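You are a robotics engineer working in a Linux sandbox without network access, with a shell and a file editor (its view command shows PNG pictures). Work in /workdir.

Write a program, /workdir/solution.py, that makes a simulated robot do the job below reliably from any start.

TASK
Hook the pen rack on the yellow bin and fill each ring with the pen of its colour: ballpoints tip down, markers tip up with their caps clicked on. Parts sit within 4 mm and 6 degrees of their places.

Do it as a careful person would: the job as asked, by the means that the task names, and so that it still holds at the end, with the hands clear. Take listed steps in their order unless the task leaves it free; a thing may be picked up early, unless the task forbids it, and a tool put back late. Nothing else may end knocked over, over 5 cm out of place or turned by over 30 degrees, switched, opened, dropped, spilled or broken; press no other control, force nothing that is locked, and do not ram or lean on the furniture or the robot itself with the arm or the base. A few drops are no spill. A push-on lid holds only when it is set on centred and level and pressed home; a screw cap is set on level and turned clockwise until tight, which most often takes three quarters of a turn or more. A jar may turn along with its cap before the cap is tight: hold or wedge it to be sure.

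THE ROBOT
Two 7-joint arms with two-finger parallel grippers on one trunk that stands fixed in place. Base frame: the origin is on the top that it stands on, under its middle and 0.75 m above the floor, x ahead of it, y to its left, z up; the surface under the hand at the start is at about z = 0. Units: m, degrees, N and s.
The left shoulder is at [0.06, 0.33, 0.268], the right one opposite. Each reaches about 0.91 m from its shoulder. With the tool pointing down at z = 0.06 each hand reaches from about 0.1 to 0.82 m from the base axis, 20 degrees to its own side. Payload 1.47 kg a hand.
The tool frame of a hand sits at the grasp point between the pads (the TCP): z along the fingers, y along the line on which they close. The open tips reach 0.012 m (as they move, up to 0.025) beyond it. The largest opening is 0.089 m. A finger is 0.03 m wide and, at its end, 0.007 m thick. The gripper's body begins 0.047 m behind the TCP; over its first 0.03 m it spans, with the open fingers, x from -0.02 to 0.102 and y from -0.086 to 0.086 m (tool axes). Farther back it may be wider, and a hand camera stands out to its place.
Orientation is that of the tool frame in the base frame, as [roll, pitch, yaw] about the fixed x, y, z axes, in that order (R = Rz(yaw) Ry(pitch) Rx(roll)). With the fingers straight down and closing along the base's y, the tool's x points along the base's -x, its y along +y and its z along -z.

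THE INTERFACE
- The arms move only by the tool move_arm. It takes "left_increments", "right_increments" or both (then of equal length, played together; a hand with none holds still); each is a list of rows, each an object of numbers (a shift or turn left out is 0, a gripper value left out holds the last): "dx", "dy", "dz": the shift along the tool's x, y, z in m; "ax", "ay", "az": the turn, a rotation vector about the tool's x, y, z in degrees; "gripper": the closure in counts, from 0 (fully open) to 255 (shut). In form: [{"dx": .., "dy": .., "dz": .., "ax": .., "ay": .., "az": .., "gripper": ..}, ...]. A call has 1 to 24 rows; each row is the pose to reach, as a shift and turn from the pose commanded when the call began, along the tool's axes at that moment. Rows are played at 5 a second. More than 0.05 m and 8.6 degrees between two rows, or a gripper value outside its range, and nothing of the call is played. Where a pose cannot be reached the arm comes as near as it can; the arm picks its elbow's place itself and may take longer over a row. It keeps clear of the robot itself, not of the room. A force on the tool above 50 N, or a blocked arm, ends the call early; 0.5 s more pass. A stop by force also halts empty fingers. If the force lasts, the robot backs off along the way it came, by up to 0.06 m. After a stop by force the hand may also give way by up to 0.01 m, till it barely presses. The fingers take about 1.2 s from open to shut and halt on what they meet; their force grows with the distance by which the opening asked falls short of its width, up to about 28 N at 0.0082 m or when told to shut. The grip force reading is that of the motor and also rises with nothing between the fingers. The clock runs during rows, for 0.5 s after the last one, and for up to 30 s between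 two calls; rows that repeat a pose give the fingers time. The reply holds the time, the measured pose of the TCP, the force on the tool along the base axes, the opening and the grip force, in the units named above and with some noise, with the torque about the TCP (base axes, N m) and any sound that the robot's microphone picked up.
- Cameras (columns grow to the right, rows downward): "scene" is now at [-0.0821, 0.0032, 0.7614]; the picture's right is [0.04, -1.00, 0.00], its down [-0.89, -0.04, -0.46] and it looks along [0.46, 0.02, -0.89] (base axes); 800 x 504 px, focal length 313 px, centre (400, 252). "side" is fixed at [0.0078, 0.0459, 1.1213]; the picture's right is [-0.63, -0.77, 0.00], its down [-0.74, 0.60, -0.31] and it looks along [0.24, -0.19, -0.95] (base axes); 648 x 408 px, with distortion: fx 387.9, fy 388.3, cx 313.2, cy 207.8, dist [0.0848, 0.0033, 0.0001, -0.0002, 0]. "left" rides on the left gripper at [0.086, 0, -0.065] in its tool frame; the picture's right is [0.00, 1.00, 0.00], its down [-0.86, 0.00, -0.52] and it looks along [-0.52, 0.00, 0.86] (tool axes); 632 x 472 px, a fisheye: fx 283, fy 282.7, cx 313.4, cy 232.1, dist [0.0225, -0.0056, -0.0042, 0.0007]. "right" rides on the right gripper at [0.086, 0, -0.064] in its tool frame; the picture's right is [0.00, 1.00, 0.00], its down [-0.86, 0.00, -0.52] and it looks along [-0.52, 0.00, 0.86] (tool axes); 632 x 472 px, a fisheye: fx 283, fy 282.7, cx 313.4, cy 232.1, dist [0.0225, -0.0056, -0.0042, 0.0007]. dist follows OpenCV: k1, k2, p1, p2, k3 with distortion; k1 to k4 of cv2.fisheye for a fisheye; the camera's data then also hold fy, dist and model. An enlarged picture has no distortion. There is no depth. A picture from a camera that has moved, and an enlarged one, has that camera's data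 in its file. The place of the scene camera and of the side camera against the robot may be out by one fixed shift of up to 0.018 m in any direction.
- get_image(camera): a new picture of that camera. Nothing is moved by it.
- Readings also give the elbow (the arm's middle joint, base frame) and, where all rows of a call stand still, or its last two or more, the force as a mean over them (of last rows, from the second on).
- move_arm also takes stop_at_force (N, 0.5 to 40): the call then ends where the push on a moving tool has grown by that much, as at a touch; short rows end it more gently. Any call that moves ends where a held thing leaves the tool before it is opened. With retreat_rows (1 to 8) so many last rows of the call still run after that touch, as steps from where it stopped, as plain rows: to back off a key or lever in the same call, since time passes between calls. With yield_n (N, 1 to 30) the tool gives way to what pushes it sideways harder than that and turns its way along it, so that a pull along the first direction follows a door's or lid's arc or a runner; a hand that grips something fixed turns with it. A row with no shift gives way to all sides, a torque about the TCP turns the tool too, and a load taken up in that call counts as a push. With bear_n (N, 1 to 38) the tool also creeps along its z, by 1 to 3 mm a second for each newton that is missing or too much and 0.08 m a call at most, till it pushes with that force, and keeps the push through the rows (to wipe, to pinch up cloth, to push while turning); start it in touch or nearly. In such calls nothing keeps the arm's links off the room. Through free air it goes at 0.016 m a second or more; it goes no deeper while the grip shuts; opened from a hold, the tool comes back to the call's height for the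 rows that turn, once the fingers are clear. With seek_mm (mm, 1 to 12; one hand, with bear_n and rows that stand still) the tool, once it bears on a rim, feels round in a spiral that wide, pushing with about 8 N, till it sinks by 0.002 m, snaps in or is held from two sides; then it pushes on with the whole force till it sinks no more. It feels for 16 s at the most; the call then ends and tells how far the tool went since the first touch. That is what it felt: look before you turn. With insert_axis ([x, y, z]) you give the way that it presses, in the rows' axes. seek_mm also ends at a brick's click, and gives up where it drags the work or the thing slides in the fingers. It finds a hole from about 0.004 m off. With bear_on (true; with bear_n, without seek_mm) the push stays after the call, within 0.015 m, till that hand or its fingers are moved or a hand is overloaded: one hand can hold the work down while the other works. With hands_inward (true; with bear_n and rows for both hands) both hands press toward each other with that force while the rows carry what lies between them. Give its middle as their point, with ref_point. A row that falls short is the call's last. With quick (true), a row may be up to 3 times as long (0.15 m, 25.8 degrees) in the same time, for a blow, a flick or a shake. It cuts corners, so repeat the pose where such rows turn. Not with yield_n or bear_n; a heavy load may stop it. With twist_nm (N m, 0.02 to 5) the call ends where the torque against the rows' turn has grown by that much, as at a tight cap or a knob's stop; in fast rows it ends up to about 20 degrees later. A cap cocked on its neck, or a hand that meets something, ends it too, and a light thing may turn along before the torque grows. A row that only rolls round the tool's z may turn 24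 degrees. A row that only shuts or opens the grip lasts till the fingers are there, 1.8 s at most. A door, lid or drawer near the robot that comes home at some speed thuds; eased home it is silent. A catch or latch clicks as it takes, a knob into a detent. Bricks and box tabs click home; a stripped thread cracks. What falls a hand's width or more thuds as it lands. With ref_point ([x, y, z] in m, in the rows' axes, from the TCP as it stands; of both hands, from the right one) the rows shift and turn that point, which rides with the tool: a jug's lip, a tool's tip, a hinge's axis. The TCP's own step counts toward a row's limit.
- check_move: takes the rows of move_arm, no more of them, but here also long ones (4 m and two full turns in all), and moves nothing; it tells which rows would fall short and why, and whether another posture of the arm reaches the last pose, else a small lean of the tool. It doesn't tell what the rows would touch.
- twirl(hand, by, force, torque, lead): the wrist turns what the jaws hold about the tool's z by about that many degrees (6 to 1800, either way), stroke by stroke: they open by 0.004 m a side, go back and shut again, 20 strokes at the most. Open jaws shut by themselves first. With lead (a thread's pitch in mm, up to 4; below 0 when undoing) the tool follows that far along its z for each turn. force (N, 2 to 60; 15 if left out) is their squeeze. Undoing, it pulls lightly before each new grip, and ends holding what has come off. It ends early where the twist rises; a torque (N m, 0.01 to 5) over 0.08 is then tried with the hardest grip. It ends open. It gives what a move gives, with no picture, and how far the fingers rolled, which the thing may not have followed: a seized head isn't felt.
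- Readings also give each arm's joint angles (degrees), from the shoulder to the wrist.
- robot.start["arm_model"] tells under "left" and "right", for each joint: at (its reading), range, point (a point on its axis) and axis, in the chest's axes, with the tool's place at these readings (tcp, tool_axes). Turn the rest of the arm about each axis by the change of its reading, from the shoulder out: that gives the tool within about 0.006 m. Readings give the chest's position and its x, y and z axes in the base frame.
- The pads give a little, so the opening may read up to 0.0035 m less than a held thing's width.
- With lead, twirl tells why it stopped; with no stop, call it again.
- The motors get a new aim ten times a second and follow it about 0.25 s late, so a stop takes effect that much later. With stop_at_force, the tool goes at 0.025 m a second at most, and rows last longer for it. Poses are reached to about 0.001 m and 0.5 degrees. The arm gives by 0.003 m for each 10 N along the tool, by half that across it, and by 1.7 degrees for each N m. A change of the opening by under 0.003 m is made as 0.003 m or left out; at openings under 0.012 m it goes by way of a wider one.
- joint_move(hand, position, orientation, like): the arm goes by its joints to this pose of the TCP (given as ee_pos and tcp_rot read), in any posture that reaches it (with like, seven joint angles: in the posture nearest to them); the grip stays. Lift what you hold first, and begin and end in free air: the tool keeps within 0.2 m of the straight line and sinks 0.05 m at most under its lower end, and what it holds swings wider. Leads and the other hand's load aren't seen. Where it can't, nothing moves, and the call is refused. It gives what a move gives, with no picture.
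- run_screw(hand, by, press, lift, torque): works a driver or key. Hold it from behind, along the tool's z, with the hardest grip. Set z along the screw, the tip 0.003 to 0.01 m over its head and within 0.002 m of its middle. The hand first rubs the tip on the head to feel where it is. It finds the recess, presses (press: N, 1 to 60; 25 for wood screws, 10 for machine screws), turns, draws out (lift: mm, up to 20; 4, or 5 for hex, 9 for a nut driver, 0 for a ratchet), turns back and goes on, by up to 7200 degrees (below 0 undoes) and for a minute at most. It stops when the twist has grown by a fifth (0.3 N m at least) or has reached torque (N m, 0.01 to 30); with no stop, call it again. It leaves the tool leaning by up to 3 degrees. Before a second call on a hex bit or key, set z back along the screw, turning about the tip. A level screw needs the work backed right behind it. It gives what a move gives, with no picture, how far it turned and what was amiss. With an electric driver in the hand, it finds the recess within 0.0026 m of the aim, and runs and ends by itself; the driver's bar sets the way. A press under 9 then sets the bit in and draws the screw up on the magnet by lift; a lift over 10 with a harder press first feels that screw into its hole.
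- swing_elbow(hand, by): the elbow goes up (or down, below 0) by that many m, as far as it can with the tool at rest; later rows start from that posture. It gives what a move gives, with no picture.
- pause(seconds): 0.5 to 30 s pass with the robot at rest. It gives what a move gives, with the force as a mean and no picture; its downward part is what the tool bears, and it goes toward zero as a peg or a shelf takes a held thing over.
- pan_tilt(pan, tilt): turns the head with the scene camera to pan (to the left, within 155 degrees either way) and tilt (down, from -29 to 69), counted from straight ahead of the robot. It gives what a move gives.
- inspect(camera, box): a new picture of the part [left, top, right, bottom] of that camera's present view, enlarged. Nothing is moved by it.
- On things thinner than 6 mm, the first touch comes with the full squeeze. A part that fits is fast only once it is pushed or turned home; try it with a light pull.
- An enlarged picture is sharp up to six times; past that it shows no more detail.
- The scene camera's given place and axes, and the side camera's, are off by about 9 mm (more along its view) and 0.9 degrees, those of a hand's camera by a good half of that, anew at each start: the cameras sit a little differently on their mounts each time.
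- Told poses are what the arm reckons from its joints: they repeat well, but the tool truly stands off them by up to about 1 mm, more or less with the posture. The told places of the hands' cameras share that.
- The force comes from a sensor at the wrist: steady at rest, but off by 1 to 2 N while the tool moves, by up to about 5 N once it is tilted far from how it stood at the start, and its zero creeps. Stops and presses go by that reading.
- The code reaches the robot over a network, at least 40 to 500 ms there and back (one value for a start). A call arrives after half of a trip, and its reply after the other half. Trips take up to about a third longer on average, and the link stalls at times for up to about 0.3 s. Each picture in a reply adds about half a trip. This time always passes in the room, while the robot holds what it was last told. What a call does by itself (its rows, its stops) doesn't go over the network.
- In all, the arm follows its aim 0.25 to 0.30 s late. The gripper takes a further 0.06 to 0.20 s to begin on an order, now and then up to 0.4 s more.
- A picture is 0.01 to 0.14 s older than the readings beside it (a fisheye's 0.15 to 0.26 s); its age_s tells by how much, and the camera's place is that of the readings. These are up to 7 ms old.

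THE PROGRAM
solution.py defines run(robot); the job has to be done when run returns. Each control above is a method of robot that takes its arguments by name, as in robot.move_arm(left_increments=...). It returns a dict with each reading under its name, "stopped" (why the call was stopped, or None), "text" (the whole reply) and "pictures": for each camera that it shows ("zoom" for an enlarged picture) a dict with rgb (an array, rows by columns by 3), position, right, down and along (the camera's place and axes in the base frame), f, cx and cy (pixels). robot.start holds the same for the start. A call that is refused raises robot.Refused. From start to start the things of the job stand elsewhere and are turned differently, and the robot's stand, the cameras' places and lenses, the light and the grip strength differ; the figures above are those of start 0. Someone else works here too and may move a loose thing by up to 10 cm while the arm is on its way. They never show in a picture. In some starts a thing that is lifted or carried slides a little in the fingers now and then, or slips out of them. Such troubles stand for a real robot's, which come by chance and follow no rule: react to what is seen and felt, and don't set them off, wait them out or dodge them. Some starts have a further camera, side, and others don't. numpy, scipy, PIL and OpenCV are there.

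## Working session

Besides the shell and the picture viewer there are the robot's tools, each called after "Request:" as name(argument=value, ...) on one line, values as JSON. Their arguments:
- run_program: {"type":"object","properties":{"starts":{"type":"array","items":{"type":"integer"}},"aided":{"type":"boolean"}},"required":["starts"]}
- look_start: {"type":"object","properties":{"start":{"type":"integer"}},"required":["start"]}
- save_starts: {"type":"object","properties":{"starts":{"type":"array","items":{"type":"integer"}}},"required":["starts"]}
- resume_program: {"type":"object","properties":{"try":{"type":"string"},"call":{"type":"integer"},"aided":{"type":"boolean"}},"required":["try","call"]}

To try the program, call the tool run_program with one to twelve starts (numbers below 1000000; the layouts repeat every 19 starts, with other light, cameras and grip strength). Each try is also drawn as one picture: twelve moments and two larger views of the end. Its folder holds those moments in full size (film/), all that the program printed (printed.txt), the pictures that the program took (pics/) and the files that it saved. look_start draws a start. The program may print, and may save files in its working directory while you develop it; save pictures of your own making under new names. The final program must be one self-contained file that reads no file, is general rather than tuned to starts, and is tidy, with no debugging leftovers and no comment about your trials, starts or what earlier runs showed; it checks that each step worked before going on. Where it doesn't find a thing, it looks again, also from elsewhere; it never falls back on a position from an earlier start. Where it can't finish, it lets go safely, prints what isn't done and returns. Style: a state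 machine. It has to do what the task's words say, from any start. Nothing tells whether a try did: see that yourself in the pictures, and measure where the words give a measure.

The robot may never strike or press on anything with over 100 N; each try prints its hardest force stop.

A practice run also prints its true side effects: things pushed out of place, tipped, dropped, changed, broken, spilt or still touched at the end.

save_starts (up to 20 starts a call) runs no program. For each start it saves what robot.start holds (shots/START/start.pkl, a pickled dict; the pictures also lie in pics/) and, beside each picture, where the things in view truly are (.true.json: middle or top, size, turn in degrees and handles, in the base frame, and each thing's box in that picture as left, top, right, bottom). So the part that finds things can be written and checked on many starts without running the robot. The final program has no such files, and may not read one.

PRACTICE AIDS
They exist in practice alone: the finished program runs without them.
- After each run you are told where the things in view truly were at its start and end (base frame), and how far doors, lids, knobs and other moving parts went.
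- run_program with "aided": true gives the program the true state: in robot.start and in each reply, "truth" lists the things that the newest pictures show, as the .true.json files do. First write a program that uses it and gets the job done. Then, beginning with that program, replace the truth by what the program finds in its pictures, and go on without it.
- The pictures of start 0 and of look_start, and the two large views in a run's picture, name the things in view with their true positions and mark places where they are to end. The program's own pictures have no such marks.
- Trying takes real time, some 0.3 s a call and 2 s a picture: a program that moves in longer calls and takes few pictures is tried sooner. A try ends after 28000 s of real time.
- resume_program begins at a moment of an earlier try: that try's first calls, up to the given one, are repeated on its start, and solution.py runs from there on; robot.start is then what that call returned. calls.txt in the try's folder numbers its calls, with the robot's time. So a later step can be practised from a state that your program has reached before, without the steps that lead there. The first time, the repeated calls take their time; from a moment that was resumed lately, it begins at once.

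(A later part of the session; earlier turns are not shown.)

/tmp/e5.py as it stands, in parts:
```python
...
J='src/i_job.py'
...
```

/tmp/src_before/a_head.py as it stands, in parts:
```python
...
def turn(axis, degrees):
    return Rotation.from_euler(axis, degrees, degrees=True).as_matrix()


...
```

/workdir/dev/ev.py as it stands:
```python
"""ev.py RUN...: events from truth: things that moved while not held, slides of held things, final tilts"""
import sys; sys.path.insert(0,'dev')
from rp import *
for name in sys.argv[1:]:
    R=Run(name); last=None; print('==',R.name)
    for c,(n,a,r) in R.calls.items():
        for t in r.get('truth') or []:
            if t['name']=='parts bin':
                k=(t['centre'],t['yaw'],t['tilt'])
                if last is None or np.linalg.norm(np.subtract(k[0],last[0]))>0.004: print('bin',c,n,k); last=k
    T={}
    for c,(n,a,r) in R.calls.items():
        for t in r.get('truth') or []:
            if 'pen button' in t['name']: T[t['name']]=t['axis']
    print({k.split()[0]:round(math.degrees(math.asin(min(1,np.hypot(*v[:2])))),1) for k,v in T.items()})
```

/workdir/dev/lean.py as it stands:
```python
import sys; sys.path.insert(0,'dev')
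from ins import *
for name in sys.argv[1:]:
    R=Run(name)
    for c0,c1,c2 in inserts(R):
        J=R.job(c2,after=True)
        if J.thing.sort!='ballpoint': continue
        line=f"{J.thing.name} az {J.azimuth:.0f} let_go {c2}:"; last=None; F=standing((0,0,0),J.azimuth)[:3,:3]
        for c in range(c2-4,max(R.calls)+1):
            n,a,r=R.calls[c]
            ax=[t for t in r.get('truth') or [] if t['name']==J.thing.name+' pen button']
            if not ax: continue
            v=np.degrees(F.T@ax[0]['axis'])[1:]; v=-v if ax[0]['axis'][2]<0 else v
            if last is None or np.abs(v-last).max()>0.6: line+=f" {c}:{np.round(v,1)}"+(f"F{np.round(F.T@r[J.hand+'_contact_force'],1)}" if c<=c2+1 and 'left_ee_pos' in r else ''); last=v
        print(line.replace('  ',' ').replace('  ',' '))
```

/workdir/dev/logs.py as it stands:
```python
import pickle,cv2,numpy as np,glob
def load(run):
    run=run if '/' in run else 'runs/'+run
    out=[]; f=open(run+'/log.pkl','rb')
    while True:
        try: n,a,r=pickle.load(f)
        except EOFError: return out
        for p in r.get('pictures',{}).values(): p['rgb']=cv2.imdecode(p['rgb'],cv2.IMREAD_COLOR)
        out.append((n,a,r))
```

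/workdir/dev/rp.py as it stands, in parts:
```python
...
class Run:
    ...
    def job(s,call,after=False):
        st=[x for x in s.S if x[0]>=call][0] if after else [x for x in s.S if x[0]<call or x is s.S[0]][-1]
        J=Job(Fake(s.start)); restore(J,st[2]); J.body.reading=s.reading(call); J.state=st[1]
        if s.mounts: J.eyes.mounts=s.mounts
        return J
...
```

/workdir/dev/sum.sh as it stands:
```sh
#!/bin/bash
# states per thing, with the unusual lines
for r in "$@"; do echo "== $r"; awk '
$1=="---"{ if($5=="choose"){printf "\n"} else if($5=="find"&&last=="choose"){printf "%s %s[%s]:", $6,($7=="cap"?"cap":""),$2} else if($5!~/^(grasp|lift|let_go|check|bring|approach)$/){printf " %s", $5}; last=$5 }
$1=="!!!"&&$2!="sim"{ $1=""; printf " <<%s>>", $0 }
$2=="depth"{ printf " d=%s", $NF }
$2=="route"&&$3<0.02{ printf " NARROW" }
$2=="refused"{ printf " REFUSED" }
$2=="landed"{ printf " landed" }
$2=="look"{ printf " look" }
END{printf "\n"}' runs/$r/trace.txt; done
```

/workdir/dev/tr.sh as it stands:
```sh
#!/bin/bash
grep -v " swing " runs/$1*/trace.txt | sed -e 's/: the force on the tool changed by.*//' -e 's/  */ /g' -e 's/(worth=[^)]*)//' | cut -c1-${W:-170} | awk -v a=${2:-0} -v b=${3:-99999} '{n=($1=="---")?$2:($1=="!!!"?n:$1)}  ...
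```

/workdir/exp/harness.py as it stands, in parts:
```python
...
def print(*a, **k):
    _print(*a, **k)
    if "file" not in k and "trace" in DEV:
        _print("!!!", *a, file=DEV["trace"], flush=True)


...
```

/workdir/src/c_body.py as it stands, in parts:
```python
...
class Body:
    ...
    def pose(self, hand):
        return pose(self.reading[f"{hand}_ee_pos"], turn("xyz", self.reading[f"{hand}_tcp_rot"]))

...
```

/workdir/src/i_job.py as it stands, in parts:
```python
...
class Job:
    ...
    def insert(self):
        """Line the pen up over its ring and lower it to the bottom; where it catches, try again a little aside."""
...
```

Request:
run_program(starts=[209,202,195,194,206,200], aided=true)

```text
start 209: the program ran to its end; ended at 823 s after 496 calls; force stops 0; side effects: none; picture: runs/034_start209/film.png
truly, at the start (base frame, m): pen rack middle [0.449, 0.111, 0.038], turned 84.0 degrees; permanent marker middle [0.185, 0.036, 0.009], turned 26.0 degrees; chart marker middle [0.152, -0.252, 0.008], turned 171.0 degrees; chart marker middle [0.224, -0.33, 0.008], turned -180.0 degrees; chart marker middle [0.107, 0.198, 0.009], turned -60.0 degrees; ballpoint pen middle [0.241, 0.26, 0.005], turned 179.0 degrees; ballpoint pen middle [0.141, -0.138, 0.005], turned -170.0 degrees; ballpoint pen middle [0.424, 0.26, 0.005], turned -78.0 degrees; ballpoint pen middle [0.212, -0.131, 0.005], turned -7.0 degrees; marker cap middle [0.376, -0.292, 0.021], turned 84.0 degrees; marker cap middle [0.404, -0.363, 0.021], turned -79.0 degrees; mains module middle [0.36, -0.43, 0.023], turned -90.0 degrees; jack carrier middle [0.36, -0.5, 0.023], turned -90.0 degrees; pen bin leaflet middle [0.679, -0.254, 0.133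], turned -79.0 degrees; jack carrier middle [0.28, -0.43, 0.023], turned -90.0 degrees; video module middle [0.36, -0.57, 0.023], turned -90.0 degrees
truly, at the end (base frame, m): pen rack middle [0.331, -0.066, 0.106], turned -90.0 degrees; permanent marker middle [0.279, -0.047, 0.14], turned -55.0 degrees; chart marker middle [0.312, -0.046, 0.14], turned 105.0 degrees; chart marker middle [0.348, -0.046, 0.14], turned 90.0 degrees; chart marker middle [0.383, -0.046, 0.14], turned 105.0 degrees; ballpoint pen middle [0.28, -0.105, 0.137], turned 132.0 degrees; ballpoint pen middle [0.316, -0.105, 0.137], turned 103.0 degrees; ballpoint pen middle [0.351, -0.105, 0.137], turned 120.0 degrees; ballpoint pen middle [0.385, -0.104, 0.137], turned 123.0 degrees; marker cap middle [0.313, -0.046, 0.194], turned 144.0 degrees; marker cap middle [0.348, -0.046, 0.194], turned -4.0 degrees
truly, parts that move: clear pen button slides from 0 (shut) to 5 (open) mm: -0 at the start, -0 to -0 on the way, -0 at the end; white pen button slides from 0 (shut) to 5 (open) mm: -0 at the start, -0 to -0 on the way, -0 at the end; cable box lid turns from 0 (shut) to 105 (open) degrees: -0 at the start, -0 to -0 on the way, -0 at the end; blue pen button slides from 0 (shut) to 5 (open) mm: -0 at the start, -0 to -0 on the way, -0 at the end; red pen button slides from 0 (shut) to 5 (open) mm: -0 at the start, -0 to -0 on the way, -0 at the end
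The rack is on the bin and all pens are in it.
sim 823 s, real 1094 s, calls 496

start 202: the program ran to its end; ended at 766 s after 432 calls; force stops 0; side effects: none; picture: runs/034_start202/film.png
truly, at the start (base frame, m): pen rack middle [0.491, 0.034, 0.038], turned -101.0 degrees; permanent marker middle [0.237, 0.013, 0.009], turned 18.0 degrees; chart marker middle [0.266, -0.341, 0.008], turned -170.0 degrees; chart marker middle [0.236, -0.403, 0.008], turned 105.0 degrees; chart marker middle [0.152, 0.158, 0.009], turned -100.0 degrees; ballpoint pen middle [0.283, 0.179, 0.005], turned 162.0 degrees; ballpoint pen middle [0.18, -0.144, 0.005], turned 171.0 degrees; ballpoint pen middle [0.474, 0.206, 0.005], turned -72.0 degrees; ballpoint pen middle [0.246, -0.172, 0.005], turned 6.0 degrees; marker cap middle [0.347, -0.402, 0.021], turned 49.0 degrees; marker cap middle [0.504, -0.181, 0.021], turned 176.0 degrees; barrier middle [0.25, -0.62, 0.021], turned -90.0 degrees; mains module middle [0.33, -0.62, 0.023], turned -90.0 degrees; charger module middle [0.25, -0.55, 0.023], turned -90.0 degrees; parts bin middle [0.381, -0.186, 0.055], turned -89.0 degrees; fuse module middle [0.33, -0.55, 0.023], turned -90.0 degrees
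truly, at the end (base frame, m): pen rack middle [0.38, -0.118, 0.106], turned -89.0 degrees; permanent marker middle [0.327, -0.099, 0.14], turned -30.0 degrees; chart marker middle [0.361, -0.098, 0.14], turned -110.0 degrees; chart marker middle [0.396, -0.098, 0.14], turned 91.0 degrees; chart marker middle [0.432, -0.097, 0.14], turned -74.0 degrees; ballpoint pen middle [0.331, -0.158, 0.137], turned 107.0 degrees; ballpoint pen middle [0.366, -0.159, 0.137], turned 122.0 degrees; ballpoint pen middle [0.401, -0.158, 0.137], turned 90.0 degrees; ballpoint pen middle [0.435, -0.159, 0.137], turned 76.0 degrees; marker cap middle [0.361, -0.098, 0.194], turned 142.0 degrees; marker cap middle [0.396, -0.098, 0.194], turned -175.0 degrees
truly, parts that move: clear pen button slides from 0 (shut) to 5 (open) mm: -0 at the start, -0 to -0 on the way, -0 at the end; white pen button slides from 0 (shut) to 5 (open) mm: -0 at the start, -0 to -0 on the way, -0 at the end; blue pen button slides from 0 (shut) to 5 (open) mm: -0 at the start, -0 to -0 on the way, -0 at the end; cable box lid turns from 0 (shut) to 105 (open) degrees: -0 at the start, -0 to -0 on the way, -0 at the end; red pen button slides from 0 (shut) to 5 (open) mm: -0 at the start, -0 to -0 on the way, -0 at the end
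The rack is on the bin and all pens are in it.
sim 766 s, real 940 s, calls 432

start 195: the program ran to its end; ended at 628 s after 414 calls; force stops 0; side effects: none; picture: runs/034_start195/film.png
truly, at the start (base frame, m): pen rack middle [0.518, 0.539, 0.038], turned -84.0 degrees; permanent marker middle [0.246, 0.502, 0.009], turned 16.0 degrees; chart marker middle [0.189, 0.199, 0.008], turned 170.0 degrees; chart marker middle [0.206, 0.089, 0.008], turned 179.0 degrees; chart marker middle [0.108, 0.651, 0.009], turned -104.0 degrees; ballpoint pen middle [0.281, 0.69, 0.005], turned 154.0 degrees; ballpoint pen middle [0.211, 0.339, 0.005], turned -176.0 degrees; ballpoint pen middle [0.437, 0.697, 0.005], turned -101.0 degrees; ballpoint pen middle [0.253, 0.309, 0.005], turned -7.0 degrees; marker cap middle [0.361, 0.154, 0.021], turned -79.0 degrees; marker cap middle [0.422, 0.095, 0.021], turned 140.0 degrees; mains module middle [0.41, 0.02, 0.023], turned -90.0 degrees; jack carrier middle [0.33, 0.02, 0.023], turned -90.0 degrees; jack carrier middle [0.41, -0.05, 0.023], turned -90.0 degrees; fuse module middle [0.33, -0.05, 0.023], turned -90.0 degrees; blank module middle [0.25, 0.02, 0.023], turned -90.0 degrees
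truly, at the end (base frame, m): pen rack middle [0.38, 0.383, 0.106], turned -90.0 degrees; permanent marker middle [0.328, 0.403, 0.14], turned 12.0 degrees; chart marker middle [0.362, 0.403, 0.14], turned 104.0 degrees; chart marker middle [0.397, 0.403, 0.14], turned 85.0 degrees; chart marker middle [0.433, 0.403, 0.14], turned -73.0 degrees; ballpoint pen middle [0.329, 0.345, 0.137], turned 107.0 degrees; ballpoint pen middle [0.366, 0.343, 0.137], turned 102.0 degrees; ballpoint pen middle [0.401, 0.343, 0.137], turned 91.0 degrees; ballpoint pen middle [0.433, 0.341, 0.137], turned 102.0 degrees; marker cap middle [0.362, 0.403, 0.194], turned -7.0 degrees; marker cap middle [0.397, 0.403, 0.194], turned -139.0 degrees
truly, parts that move: blue pen button slides from 0 (shut) to 5 (open) mm: -0 at the start, -0 to -0 on the way, -0 at the end; white pen button slides from 0 (shut) to 5 (open) mm: -0 at the start, -0 to -0 on the way, -0 at the end; cable box lid turns from 0 (shut) to 105 (open) degrees: -0 at the start, -0 to -0 on the way, -0 at the end; clear pen button slides from 0 (shut) to 5 (open) mm: -0 at the start, -0 to -0 on the way, -0 at the end; red pen button slides from 0 (shut) to 5 (open) mm: -0 at the start, -0 to -0 on the way, -0 at the end
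The rack is on the bin and all pens are in it.
sim 628 s, real 844 s, calls 414

start 194: the program ran to its end; ended at 744 s after 450 calls; force stops 0; side effects: none; picture: runs/034_start194/film.png
truly, at the start (base frame, m): pen rack middle [0.448, 0.149, 0.038], turned 117.0 degrees; permanent marker middle [0.242, 0.104, 0.009], turned 17.0 degrees; chart marker middle [0.27, -0.243, 0.008], turned -175.0 degrees; chart marker middle [0.257, -0.285, 0.008], turned -179.0 degrees; chart marker middle [0.204, 0.3, 0.009], turned -91.0 degrees; ballpoint pen middle [0.303, 0.232, 0.005], turned -171.0 degrees; ballpoint pen middle [0.2, -0.078, 0.005], turned -179.0 degrees; ballpoint pen middle [0.456, 0.308, 0.005], turned -87.0 degrees; ballpoint pen middle [0.241, -0.129, 0.005], turned 1.0 degrees; marker cap middle [0.474, -0.267, 0.021], turned 60.0 degrees; marker cap middle [0.488, -0.187, 0.021], turned 7.0 degrees; parts bin middle [0.381, -0.086, 0.055], turned -89.0 degrees; mains module middle [0.41, -0.38, 0.023], turned -90.0 degrees; blue pen button middle [0.386, 0.303, 0.005], slid to -0.0 (shut 0.0, open 0.005); jack carrier middle [0.33, -0.38, 0.023], turned -90.0 degrees; cable box lid middle [0.506, -0.1, -0.001], turned to -0.0 degrees (shut 0.0, open 105.0)
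truly, at the end (base frame, m): pen rack middle [0.381, -0.016, 0.106], turned -89.0 degrees; permanent marker middle [0.328, 0.004, 0.14], turned -34.0 degrees; chart marker middle [0.363, 0.003, 0.14], turned -115.0 degrees; chart marker middle [0.398, 0.003, 0.14], turned -88.0 degrees; chart marker middle [0.433, 0.004, 0.14], turned 87.0 degrees; ballpoint pen middle [0.332, -0.058, 0.137], turned 106.0 degrees; ballpoint pen middle [0.365, -0.056, 0.137], turned 107.0 degrees; ballpoint pen middle [0.402, -0.055, 0.137], turned 108.0 degrees; ballpoint pen middle [0.435, -0.054, 0.137], turned 103.0 degrees; marker cap middle [0.363, 0.003, 0.194], turned 56.0 degrees; marker cap middle [0.398, 0.003, 0.194], turned 36.0 degrees
truly, parts that move: blue pen button slides from 0 (shut) to 5 (open) mm: -0 at the start, -0 to -0 on the way, -0 at the end; cable box lid turns from 0 (shut) to 105 (open) degrees: -0 at the start, -0 to -0 on the way, -0 at the end; red pen button slides from 0 (shut) to 5 (open) mm: -0 at the start, -0 to -0 on the way, -0 at the end; clear pen button slides from 0 (shut) to 5 (open) mm: -0 at the start, -0 to -0 on the way, -0 at the end; white pen button slides from 0 (shut) to 5 (open) mm: -0 at the start, -0 to -0 on the way, -0 at the end
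The rack is on the bin and all pens are in it.
sim 744 s, real 951 s, calls 450

start 206: the program ran to its end; ended at 689 s after 422 calls; force stops 0; side effects: none; picture: runs/034_start206/film.png
truly, at the start (base frame, m): pen rack middle [0.427, 0.049, 0.038], turned -112.0 degrees; permanent marker middle [0.245, 0.01, 0.009], turned 19.0 degrees; chart marker middle [0.209, -0.327, 0.008], turned 170.0 degrees; chart marker middle [0.193, -0.4, 0.008], turned -101.0 degrees; chart marker middle [0.126, 0.171, 0.009], turned -70.0 degrees; ballpoint pen middle [0.269, 0.175, 0.005], turned 158.0 degrees; ballpoint pen middle [0.178, -0.193, 0.005], turned 179.0 degrees; ballpoint pen middle [0.41, 0.194, 0.005], turned -99.0 degrees; ballpoint pen middle [0.247, -0.222, 0.005], turned -9.0 degrees; marker cap middle [0.457, -0.388, 0.021], turned 50.0 degrees; marker cap middle [0.33, -0.331, 0.021], turned 177.0 degrees; fuse module middle [0.33, -0.55, 0.023], turned -90.0 degrees; jack carrier middle [0.41, -0.55, 0.023], turned -90.0 degrees; jack carrier middle [0.33, -0.48, 0.023], turned -90.0 degrees; mains module middle [0.41, -0.48, 0.023], turned -90.0 degrees; video module middle [0.41, -0.62, 0.023], turned -90.0 degrees
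truly, at the end (base frame, m): pen rack middle [0.38, -0.118, 0.106], turned -89.0 degrees; permanent marker middle [0.327, -0.099, 0.14], turned -150.0 degrees; chart marker middle [0.361, -0.099, 0.14], turned 104.0 degrees; chart marker middle [0.396, -0.098, 0.14], turned 90.0 degrees; chart marker middle [0.432, -0.097, 0.14], turned 105.0 degrees; ballpoint pen middle [0.328, -0.16, 0.137], turned 122.0 degrees; ballpoint pen middle [0.364, -0.158, 0.137], turned 106.0 degrees; ballpoint pen middle [0.401, -0.159, 0.137], turned 92.0 degrees; ballpoint pen middle [0.433, -0.156, 0.137], turned 149.0 degrees; marker cap middle [0.361, -0.099, 0.194], turned 49.0 degrees; marker cap middle [0.396, -0.098, 0.194], turned -99.0 degrees
truly, parts that move: clear pen button slides from 0 (shut) to 5 (open) mm: -0 at the start, -0 to -0 on the way, -0 at the end; white pen button slides from 0 (shut) to 5 (open) mm: -0 at the start, -0 to -0 on the way, -0 at the end; cable box lid turns from 0 (shut) to 105 (open) degrees: -0 at the start, -0 to -0 on the way, -0 at the end; blue pen button slides from 0 (shut) to 5 (open) mm: -0 at the start, -0 to -0 on the way, -0 at the end; red pen button slides from 0 (shut) to 5 (open) mm: -0 at the start, -0 to -0 on the way, -0 at the end
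The rack is on the bin and all pens are in it.
sim 689 s, real 912 s, calls 422

start 200: the program ran to its end; ended at 712 s after 482 calls; force stops 0; side effects: none; picture: runs/034_start200/film.png
truly, at the start (base frame, m): pen rack middle [0.384, 0.102, 0.038], turned 106.0 degrees; permanent marker middle [0.184, 0.052, 0.009], turned 19.0 degrees; chart marker middle [0.218, -0.295, 0.008], turned -173.0 degrees; chart marker middle [0.211, -0.345, 0.008], turned 177.0 degrees; chart marker middle [0.068, 0.194, 0.009], turned -132.0 degrees; ballpoint pen middle [0.228, 0.202, 0.005], turned 168.0 degrees; ballpoint pen middle [0.14, -0.194, 0.005], turned 168.0 degrees; ballpoint pen middle [0.358, 0.251, 0.005], turned -64.0 degrees; ballpoint pen middle [0.21, -0.131, 0.005], turned 12.0 degrees; marker cap middle [0.43, -0.324, 0.021], turned -180.0 degrees; marker cap middle [0.337, -0.286, 0.021], turned 93.0 degrees; mains module middle [0.36, -0.43, 0.023], turned -90.0 degrees; jack carrier middle [0.36, -0.5, 0.023], turned -90.0 degrees; jack carrier middle [0.28, -0.43, 0.023], turned -90.0 degrees; parts bin middle [0.331, -0.136, 0.055], turned -89.0 degrees; fuse module middle [0.28, -0.5, 0.023], turned -90.0 degrees
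truly, at the end (base frame, m): pen rack middle [0.331, -0.065, 0.106], turned -90.0 degrees; permanent marker middle [0.278, -0.045, 0.14], turned -45.0 degrees; chart marker middle [0.313, -0.044, 0.14], turned -119.0 degrees; chart marker middle [0.348, -0.045, 0.14], turned 90.0 degrees; chart marker middle [0.383, -0.044, 0.14], turned 105.0 degrees; ballpoint pen middle [0.282, -0.105, 0.137], turned 118.0 degrees; ballpoint pen middle [0.315, -0.104, 0.137], turned 105.0 degrees; ballpoint pen middle [0.351, -0.104, 0.137], turned 105.0 degrees; ballpoint pen middle [0.381, -0.104, 0.137], turned -150.0 degrees; marker cap middle [0.313, -0.044, 0.194], turned -135.0 degrees; marker cap middle [0.348, -0.045, 0.194], turned 152.0 degrees
truly, parts that move: cable box lid turns from 0 (shut) to 105 (open) degrees: -0 at the start, -0 to -0 on the way, -0 at the end; blue pen button slides from 0 (shut) to 5 (open) mm: -0 at the start, -0 to -0 on the way, -0 at the end; clear pen button slides from 0 (shut) to 5 (open) mm: -0 at the start, -0 to -0 on the way, -0 at the end; white pen button slides from 0 (shut) to 5 (open) mm: -0 at the start, -0 to -0 on the way, -0 at the end; red pen button slides from 0 (shut) to 5 (open) mm: -0 at the start, -0 to -0 on the way, -0 at the end
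red: it did not go into its ring
The rack is on the bin and all pens are in it.
sim 712 s, real 939 s, calls 482
```

```bash
cd /workdir; R=$(ls runs | grep ^034); dev/sum.sh $R | grep -v ": examine insert d=0.0[34][0-9]*]$\|: examine press$\|examine hook$\|insert d=]$\|finish report\|survey sweep look$"; timeout 200 python3 dev/ev.py $R | grep -v "start (" ; timeout 200 python3 dev/lean.py $R | cut -c1-170
```

```text
== 034_start194
black [55]: examine insert d=-0.0001] d=0.0414]
blue [350]: examine insert d=] d=0.0409]
clear [388]: examine drag find examine insert d=0.0404]
== 034_start195
red [233]: examine insert d=0.0163] d=0.0405]
white [268]: examine REFUSED insert d=0.0408]
clear [345]: examine set_down REFUSED find examine insert d=0.0406]
== 034_start200
orange [133]: examine set_down find examine insert d=0.0423]
red [288]: examine insert d=0.0158] d=0.0159] d=0.0158] d=0.0162] d=0.0162] d=0.0159] d=] << red: it did not go into its ring>> recover insert d=0.0406]
clear [418]: examine drag find examine insert d=0.0411]
== 034_start202
blue [320]: examine insert d=0.0196] d=0.0407]
clear [358]: examine drag find REFUSED examine insert d=0.0397]
== 034_start206
black [54]: examine set_down find examine insert d=0.0427]
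clear [358]: examine drag find examine REFUSED insert d=0.0411]
== 034_start209
orange [135]: examine REFUSED insert d=0.0432]
red [259]: examine set_down REFUSED find examine insert d=0.0409]
white [334]: examine insert d=0.0168] d=]
clear [413]: examine drag find examine insert d=0.0407]
== 034_start194
{'blue': 2.6, 'red': 2.1, 'clear': 2.4, 'white': 0.0}
== 034_start195
bin 11 joint_move ([0.381, 0.314, 0.055], -89.0, 0)
{'blue': 2.9, 'white': 2.9, 'clear': 3.1, 'red': 3.4}
== 034_start200
bin 48 move_arm ([0.331, -0.132, 0.055], -89.0, 0)
{'blue': 1.1, 'clear': 2.4, 'white': 0.0, 'red': 2.9}
== 034_start202
{'clear': 0.0, 'white': 2.1, 'blue': 1.1, 'red': 2.1}
== 034_start206
bin 13 joint_move ([0.381, -0.186, 0.055], -89.0, 0)
{'clear': 0.8, 'white': 0.0, 'blue': 2.1, 'red': 2.1}
== 034_start209
bin 14 joint_move ([0.331, -0.136, 0.055], -89.0, 0)
bin 47 move_arm ([0.331, -0.132, 0.055], -90.0, 0)
{'clear': 1.8, 'white': 2.1, 'blue': 2.4, 'red': 0.0}
red az -74 let_go 308: 304:[-0. 0.]F[ 1.2 -0.1 1. ] 310:[-0.6 2. ] 378:[-1.3 1.6]
white az -75 let_go 343: 339:[-0. 0.]F[1.4 0.1 1.3]
blue az -72 let_go 381: 377:[-0.4 0.7]F[1.3 0.1 1.3] 383:[-2.5 -0.4]
clear az -104 let_go 439: 435:[-0. 0.]F[ 1.9 -0.2 1.3] 441:[ 1.1 -2.1]
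red az -75 let_go 261: 257:[-0. 0.]F[-0.3 0.7 0.4] 263:[-0.9 -3.3]
white az 282 let_go 305: 301:[-0. 0.]F[-0. 0.7 0.6] 307:[-2.2 0.5]
blue az -90 let_go 338: 334:[-0. 0.]F[-0.1 1.1 0.8] 340:[-2.9 -0.6]
clear az -105 let_go 401: 397:[0.6 0.1]F[-0.1 1.1 1. ] 403:[0.4 3.1]
red az 297 let_go 344: 340:[-0. 0.]F[ 0.2 -0.4 0.2] 346:[-2.3 1.8]
white az -75 let_go 376: 372:[-0. 0.]F[-0.2 -0.2 0.1]
blue az -75 let_go 411: 407:[-0. 0.]F[ 0.1 -0.2 0.1] 469:[-1.1 0.3]
clear az 30 let_go 469: 465:[-0. 0.]F[-0. -0.2 1.6] 471:[-0.6 -2.3]
red az -74 let_go 280: 276:[-0. 0.]F[ 1.3 0.5 -0.1] 282:[-0.3 -1.1] 313:[-1.8 -0.1]
white az -59 let_go 313: 309:[-0. 0.]F[ 1.4 0.5 -0.2] 315:[-0.1 2.1] 351:[-0.9 1.9]
blue az -89 let_go 351: 347:[0. 0.6]F[1.3 0.5 0.2] 353:[-1.1 0. ]
clear az -104 let_go 420: 416:[ 0.1 -0.6]F[1.4 0.6 0.1]
red az -59 let_go 281: 277:[-0. 0.]F[ 0.1 -0.7 0.5] 283:[2.1 0.1]
white az -74 let_go 318: 314:[0.2 0.6]F[-0.2 -0.7 0.4]
blue az -89 let_go 351: 347:[-0. 0.]F[-0.5 -0.9 0. ] 353:[-1.7 1.2]
clear az -59 let_go 411: 407:[-0.2 0.8]F[-0.7 -1.3 0.1] 413:[ 0.2 -0.8]
red az -75 let_go 327: 323:[-0. 0.]F[-3.5 -1.7 -3.3]
white az -75 let_go 372: 368:[0.2 0.6]F[-3. -1.8 -2.6] 374:[-0.3 -1.1] 413:[-1.6 -1.4]
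blue az -60 let_go 406: 402:[0.8 0.2]F[-2. -2.5 -2.4] 408:[-2.3 -0.6]
clear az -60 let_go 483: 479:[0.3 0.5]F[-2.3 -2.5 -2.1] 485:[-1.4 -1.2]
```

```bash
cd /workdir; W=200 dev/tr.sh 034_start200 296 345 | grep -v "swing\|route\|stopped"; W=200 dev/tr.sh 034_start194 70 92 | grep -v "swing\|route"; timeout 300 python3 dev/ins.py 034_start194 034_start200 | cut -c14-
```

```text
 297 touch 0.0005
--- 299 t=450 real=592 lift red right
--- 300 t=452 real=595 bring red right
 300 deliveries [(cost=1.0577 hand=right choice=282.2617) (cost=1.1799 hand=right choice=297.2617) (cost=1.1825 hand=right choice=297.2617)]
--- 304 t=460 real=606 insert red right
 306 rack <[331. -76.2 114. ] rv[ 0. 0. -89.6] yaw-89.6> 0.7849 0.8532
 306 hold <[ 0.4 0.1 -0.3] rv[-0. 0.1 0.1] yaw0.1> [0.7536 0.7053 0.7053]
 311 rack <[331.2 -75.5 114. ] rv[ 0. 0. -89.6] yaw-89.6> 0.8182 0.9167
 314 depth [0. 0.] [-0.0004 -0.0002 0.0158]
 317 depth [0.0013 0. ] [-0.0013 0.0014 0.0159]
 320 depth [-0.0013 0. ] [ 0. -0.0013 0.0158]
 323 depth [0.0026 0. ] [-0.001 0.0025 0.0162]
 326 depth [ 0. -0.0013] [0.0003 0.0005 0.0162]
 329 depth [0. 0.0013] [-0.0014 -0.0006 0.0159]
 332 depth [-0.0026 0. ] [-0.0002 -0.0021 0.016 ]
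!!! red: it did not go into its ring
--- 332 t=491 real=655 recover red right
--- 333 t=493 real=657 bring red right
 333 deliveries [(cost=0.9757 hand=right choice=297.3703) (cost=1.2310 hand=right choice=297.3703) (cost=1.7484 hand=right choice=282.3703)]
--- 334 t=494 real=660 insert red right
 336 rack <[330.5 -74.8 114. ] rv[ -0. -0. -90.2] yaw-90.2> 0.7316 0.8794
 336 hold <[0.1 0. 0. ] rv[ 0. -0. -0.] yaw-0.0> [0.7123 0.6842 0.6714]
 341 rack <[331. -74.3 114. ] rv[ -0. -0. -90.2] yaw-90.2> 0.8406 0.6667
 344 depth [0. 0.] [0.0002 0.0004 0.0406]
--- 344 t=506 real=680 let_go red right
 70 rest <[221.9 166. 8.8] rv[ 0. 0. -72.7] yaw-72.7> [0.8820 0.8596 0.8539 0.8483 0.6854 0.6854 0.6910 0.6798]
 70 match [0.9972] -0.2020
 70 grip (kind=0 opening=0.0310 cost=0.3111) <[81. -1.3 18.4] rv[-176. -0. -0.] yaw0.0>
--- 70 t=124 real=146 grasp black left
 73 stopped stopped in row 7 (left hand)
 73 touch 0.0006
--- 75 t=135 real=153 lift black left
--- 76 t=137 real=156 bring black left
 76 deliveries [(cost=0.9596 hand=left choice=416.2373) (cost=1.0968 hand=left choice=431.2373) (cost=1.1467 hand=left choice=401.2373)]
--- 79 t=144 real=164 insert black left
 81 rack <[379.8 -27.5 114. ] rv[ 0. 0. -89.5] yaw-89.5> 0.7970 0.8647
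 81 hold <[-1.4 0.1 0.7] rv[ 0. 0.5 -0.4] yaw-0.4> [0.8497 0.8352 0.8352]
 86 rack <[380. -27.4 114. ] rv[ 0. 0. -89.7] yaw-89.7> 0.7941 0.7500
 89 stopped stopped in row 4 (left hand)
 89 depth [0. 0.] [-0.0002 0.0004 -0.0001]
 92 stopped stopped in row 18 (left hand)
 92 depth [0.0013 0. ] [ 0.0002 -0.0007 0.0414]
--- 92 t=161 real=191 let_go black left
89 black   l true mid in believed frame [67.7 -0.4  0.4] true hole - believed [0.3 1.7] miss [-0.6 -1.3] CAUGHT
133 teal    r true mid in believed frame [68.   0.9 -0.6] true hole - believed [ 0.6 -0.1] miss [ 0.3 -0.5] 
178 orange  l true mid in believed frame [68.3 -0.1 -0.2] true hole - believed [0.7 0.9] miss [-0.9 -1.1] 
211 purple  l true mid in believed frame [68.3 -0.3 -0. ] true hole - believed [-0.7  1.2] miss [ 0.3 -1.2] 
308 red     r true mid in believed frame [63.4 -1.1 -0.8] true hole - believed [ 0.2 -0.6] miss [-1.3 -0.3] 
343 white   r true mid in believed frame [63.7 -1.2 -1.1] true hole - believed [ 0.3 -0.4] miss [-1.6 -0.7] 
378 blue    r true mid in believed frame [63.7 -1.1 -1.6] true hole - believed [ 0.5 -0.3] miss [-1.6 -1.3] CAUGHT
439 clear   r true mid in believed frame [63.7 -0.5 -1.5] true hole - believed [ 1.  -1.5] miss [-1.6 -0. ] 
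85 black   l true mid in believed frame [67.7  0.2  0.3] true hole - believed [-0.4  0.8] miss [ 0.6 -0.5] 
127 teal    r true mid in believed frame [67.7  0.5  0.4] true hole - believed [0.2 1. ] miss [ 0.2 -0.7] 
189 orange  l true mid in believed frame [68.3  0.1  0.3] true hole - believed [0.1 0.6] miss [-0.  -0.3] 
225 purple  r true mid in believed frame [67.9  0.6  0.6] true hole - believed [-0.1  0. ] miss [0.8 0.6] 
344 red     r true mid in believed frame [63.8 -1.1 -0.3] true hole - believed [0.1 0.4] miss [-1.2 -0.7] 
376 white   r true mid in believed frame [63.4 -0.8 -0.5] true hole - believed [-0.1  0.4] miss [-0.8 -0.9] 
411 blue    r true mid in believed frame [63.3 -0.8 -0.5] true hole - believed [0.2 0.2] miss [-1.  -0.7] 
469 clear   l true mid in believed frame [64.1 -1.1  0. ] true hole - believed [-0.4  0.9] miss [-0.7 -0.8] 
```

```bash
cd /workdir; cat > /tmp/t4.py <<'EOF'
import sys; sys.path.insert(0,'dev')
from ins import *
R=Run(sys.argv[1]); a,b=int(sys.argv[2]),int(sys.argv[3]); J=R.job(a); h=J.hand; T0=None
for c in range(a,b):
    n,ar,r=R.calls[c]
    if 'left_ee_pos' not in r: continue
    T=pose(r[h+'_ee_pos'],turn('xyz',r[h+'_tcp_rot']))@J.held
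    tr={t['name']:t for t in r.get('truth') or []}; pen=[t for t in r['truth'] if t['name']==J.thing.name+' pen button']
    print(c,'S' if r['stopped'] else ' ',np.round(T[:3,3]*1000,1),'F',np.array(r[h+'_contact_force']),'M',np.array(r[h+'_moment']),tr['pen rack']['centre'],tr['pen rack']['yaw'],tr['pen rack'].get('tilt'),pen and (pen[0]['centre'],np.round(np.degrees(pen[0]['axis'][:2]),1)))
EOF
timeout 100 python3 /tmp/t4.py 034_start200 312 345 | sed 's/  */ /g; s/array//'
```

```text
312 [ 278.4 -106.8 119.1] F [ 0.1 0.1 -0.2] M [0.03 0.01 0.02] [0.331, -0.066, 0.106] -90.0 0 ([0.278, -0.107, 0.253], ([0., 0.]))
313 [ 279.5 -105.8 118.1] F [ 0.2 0. -0.1] M [0.01 0.01 0.04] [0.331, -0.066, 0.106] -90.0 0 ([0.279, -0.106, 0.252], ([0., 0.]))
314 S [ 279.2 -105.8 97.9] F [0.6 0.1 1. ] M [ 0.04 -0.01 0.03] [0.331, -0.066, 0.106] -90.0 0 ([0.279, -0.106, 0.232], ([0., 0.]))
315 [ 279.1 -106.1 101.4] F [ 0.2 0. -0.2] M [0.01 0. 0.03] [0.331, -0.066, 0.106] -90.0 0 ([0.279, -0.106, 0.236], ([0., 0.]))
316 [ 280.4 -107.8 101.4] F [ 0.5 -0.1 -0.3] M [0.03 0.01 0.06] [0.331, -0.066, 0.106] -90.0 0 ([0.28, -0.108, 0.236], ([0., 0.]))
317 S [ 280.2 -107.4 97.8] F [0.5 0. 0.9] M [ 0.05 -0.01 0.04] [0.331, -0.066, 0.106] -90.0 0 ([0.28, -0.107, 0.232], ([0., 0.]))
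318 [ 280.1 -107.8 101.5] F [ 0.2 0. -0.3] M [0.02 0. 0.04] [0.331, -0.066, 0.106] -90.0 0 ([0.28, -0.107, 0.236], ([0., 0.]))
319 [ 279.2 -104.4 101.5] F [ 0.4 -0.5 -0.1] M [ 0. -0.01 0.04] [0.331, -0.066, 0.106] -90.0 0 ([0.279, -0.104, 0.236], ([0., 0.]))
320 S [ 278.8 -104.7 97.9] F [0.6 0. 1.1] M [ 0.06 -0.01 0.04] [0.331, -0.065, 0.106] -90.0 0 ([0.279, -0.105, 0.232], ([0., 0.]))
321 [ 279. -104.8 101.5] F [ 0.1 0.1 -0.1] M [ 0. -0.01 0.02] [0.331, -0.065, 0.106] -90.0 0 ([0.279, -0.105, 0.236], ([0., 0.]))
322 [ 280. -108.7 101.8] F [0. 0.4 0. ] M [0.03 0.01 0.02] [0.331, -0.066, 0.106] -90.0 0 ([0.28, -0.109, 0.236], ([0., 0.]))
323 S [ 279.8 -108.5 97.5] F [ 0.3 0. -0.3] M [0.03 0.01 0.05] [0.331, -0.067, 0.106] -89.0 0 ([0.279, -0.108, 0.232], ([0., 0.]))
324 [ 279.7 -108.6 101.7] F [ 0.1 -0.1 -0.4] M [0.04 0.01 0.01] [0.331, -0.067, 0.106] -89.0 0 ([0.279, -0.108, 0.236], ([0., 0.]))
325 [ 278.6 -106.6 101.4] F [ 0.4 0. -0.1] M [0.01 0. 0.05] [0.331, -0.067, 0.106] -89.0 0 ([0.278, -0.106, 0.236], ([0., 0.]))
326 S [ 278.5 -106.5 97.5] F [0.3 0.1 0. ] M [-0.01 -0.01 0.05] [0.331, -0.067, 0.106] -89.0 0 ([0.278, -0.106, 0.232], ([0., 0.]))
327 [ 278.4 -106.5 101.6] F [ 0.3 0.1 -0.3] M [0.03 0.01 0.05] [0.331, -0.067, 0.106] -89.0 0 ([0.278, -0.106, 0.236], ([0., 0.]))
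328 [ 280.3 -105.6 101.6] F [ 0.3 0.1 -0.2] M [0.02 0. 0.05] [0.331, -0.066, 0.106] -89.0 0 ([0.28, -0.105, 0.236], ([0., 0.]))
329 S [ 280.2 -105.4 97.8] F [ 0.3 -0.2 1.2] M [0.03 0. 0.02] [0.331, -0.066, 0.106] -90.0 0 ([0.28, -0.105, 0.232], ([0., 0.]))
330 [ 280.1 -105.8 101.6] F [ 0.3 0. -0.1] M [ 0.01 -0.01 0.04] [0.331, -0.066, 0.106] -90.0 0 ([0.28, -0.106, 0.236], ([0., 0.]))
331 [ 278.8 -103.6 101.7] F [0.5 0. 0. ] M [-0.01 -0.01 0.07] [0.331, -0.065, 0.106] -90.0 0 ([0.279, -0.103, 0.236], ([0., 0.]))
332 S [ 279. -103.9 97.7] F [0.6 0.1 1. ] M [0.05 0. 0.05] [0.331, -0.065, 0.106] -90.0 0 ([0.279, -0.104, 0.232], ([0., 0.]))
333 [ 279.1 -103.8 162.7] F [ 0.3 0. -0.4] M [0.04 0. 0.04] [0.331, -0.065, 0.106] -90.0 0 ([0.279, -0.104, 0.297], ([0., 0.]))
334 [ 329.4 -203.8 153.7] F [ 0.5 0. -0.1] M [ 0. -0.01 0.06] [0.331, -0.065, 0.106] -90.0 0 ([0.329, -0.204, 0.288], ([0., 0.]))
335 [ 329.4 -203.6 153.7] F [ 0.3 0. -0.2] M [0.02 0. 0.03] [0.331, -0.065, 0.106] -90.0 0 ([0.329, -0.204, 0.288], ([0., 0.]))
337 [ 292. -131.6 151.4] F [ 0.4 0.3 -0.3] M [0.02 0. 0.06] [0.331, -0.065, 0.106] -90.0 0 ([0.291, -0.132, 0.286], ([0., 0.]))
338 [ 278. -104.9 150.1] F [ 0.3 0.5 -0.1] M [0.02 0. 0.08] [0.331, -0.065, 0.106] -90.0 0 ([0.277, -0.105, 0.284], ([0., 0.]))
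339 [ 277.9 -104.5 121.8] F [0.2 0.2 0.4] M [-0.05 -0.02 0.03] [0.331, -0.065, 0.106] -90.0 0 ([0.277, -0.105, 0.256], ([0., 0.]))
340 [ 277.8 -104.6 121.5] F [0.4 0. 0.2] M [-0.03 -0.02 0.04] [0.331, -0.065, 0.106] -90.0 0 ([0.277, -0.105, 0.256], ([0., 0.]))
342 [ 278.9 -104.6 118.4] F [ 0.3 0. -0.1] M [0.01 0.01 0.04] [0.331, -0.065, 0.106] -90.0 0 ([0.278, -0.105, 0.253], ([0., 0.]))
343 [ 277.9 -104.6 118.6] F [ 0.4 -0.1 -0.1] M [0. 0. 0.05] [0.331, -0.065, 0.106] -90.0 0 ([0.277, -0.105, 0.253], ([0., 0.]))
344 S [ 278. -104.6 73. ] F [ 0.6 -0.2 1. ] M [ 0.02 -0.01 0.02] [0.331, -0.065, 0.106] -90.0 0 ([0.277, -0.105, 0.207], ([0., 0.]))
```

```bash
cd /workdir; ls; wc -l src/*.py; cat dev/build.py; ls runs 2>/dev/null | tail -5
```

```text
dev
exp
pics
runs
shots
solution.py
src
start0
    99 src/a_head.py
   117 src/b_arm.py
   292 src/c_body.py
   130 src/d_fit.py
    48 src/e_eyes.py
   246 src/f_things.py
   104 src/g_table.py
   124 src/h_moves.py
   713 src/i_job.py
  1873 total
"""build.py [--resume RUN CALL [STATE]] [--stop EXPR] [--exp FILE]"""
import sys,glob,pickle,zlib,base64,argparse
sys.path.insert(0,'dev')
from logs import load
ap=argparse.ArgumentParser(); ap.add_argument('--resume',nargs='+'); ap.add_argument('--stop'); ap.add_argument('--exp'); ap.add_argument('--first'); a=ap.parse_args()
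src=''.join(open(f).read() for f in sorted(glob.glob('src/*.py')))+open('exp/harness.py').read()
res=None
if a.resume:
    run,call=a.resume[0],int(a.resume[1]); f=open(f'runs/{run}/states.pkl','rb'); S=[]
    while True:
        try: S.append(pickle.load(f))
        except EOFError: break
    S=[s for s in S if s[0]==call and (len(a.resume)<3 or s[1]==a.resume[2])]
    n,name,data=S[0]; start=pickle.load(open(f'runs/{run}/log.pkl','rb'))[2]
    import cv2
    start['pictures']={k:dict(p,rgb=cv2.imdecode(p['rgb'],1).shape) for k,p in start['pictures'].items()}
    res=base64.b85encode(zlib.compress(pickle.dumps((n,name,data,start)))).decode(); print('resume at',n,name)
src+=f"\n\nRESUME = {res!r}\nFIRST = {a.first!r}\nEXPERIMENT = None\nSTOP = {'lambda job, state: '+a.stop if a.stop else None}\n"
if a.exp: src+=open(a.exp).read()
open('solution.py','w').write(src); compile(src,'solution.py','exec')
034_start195
034_start200
034_start202
034_start206
034_start209
```

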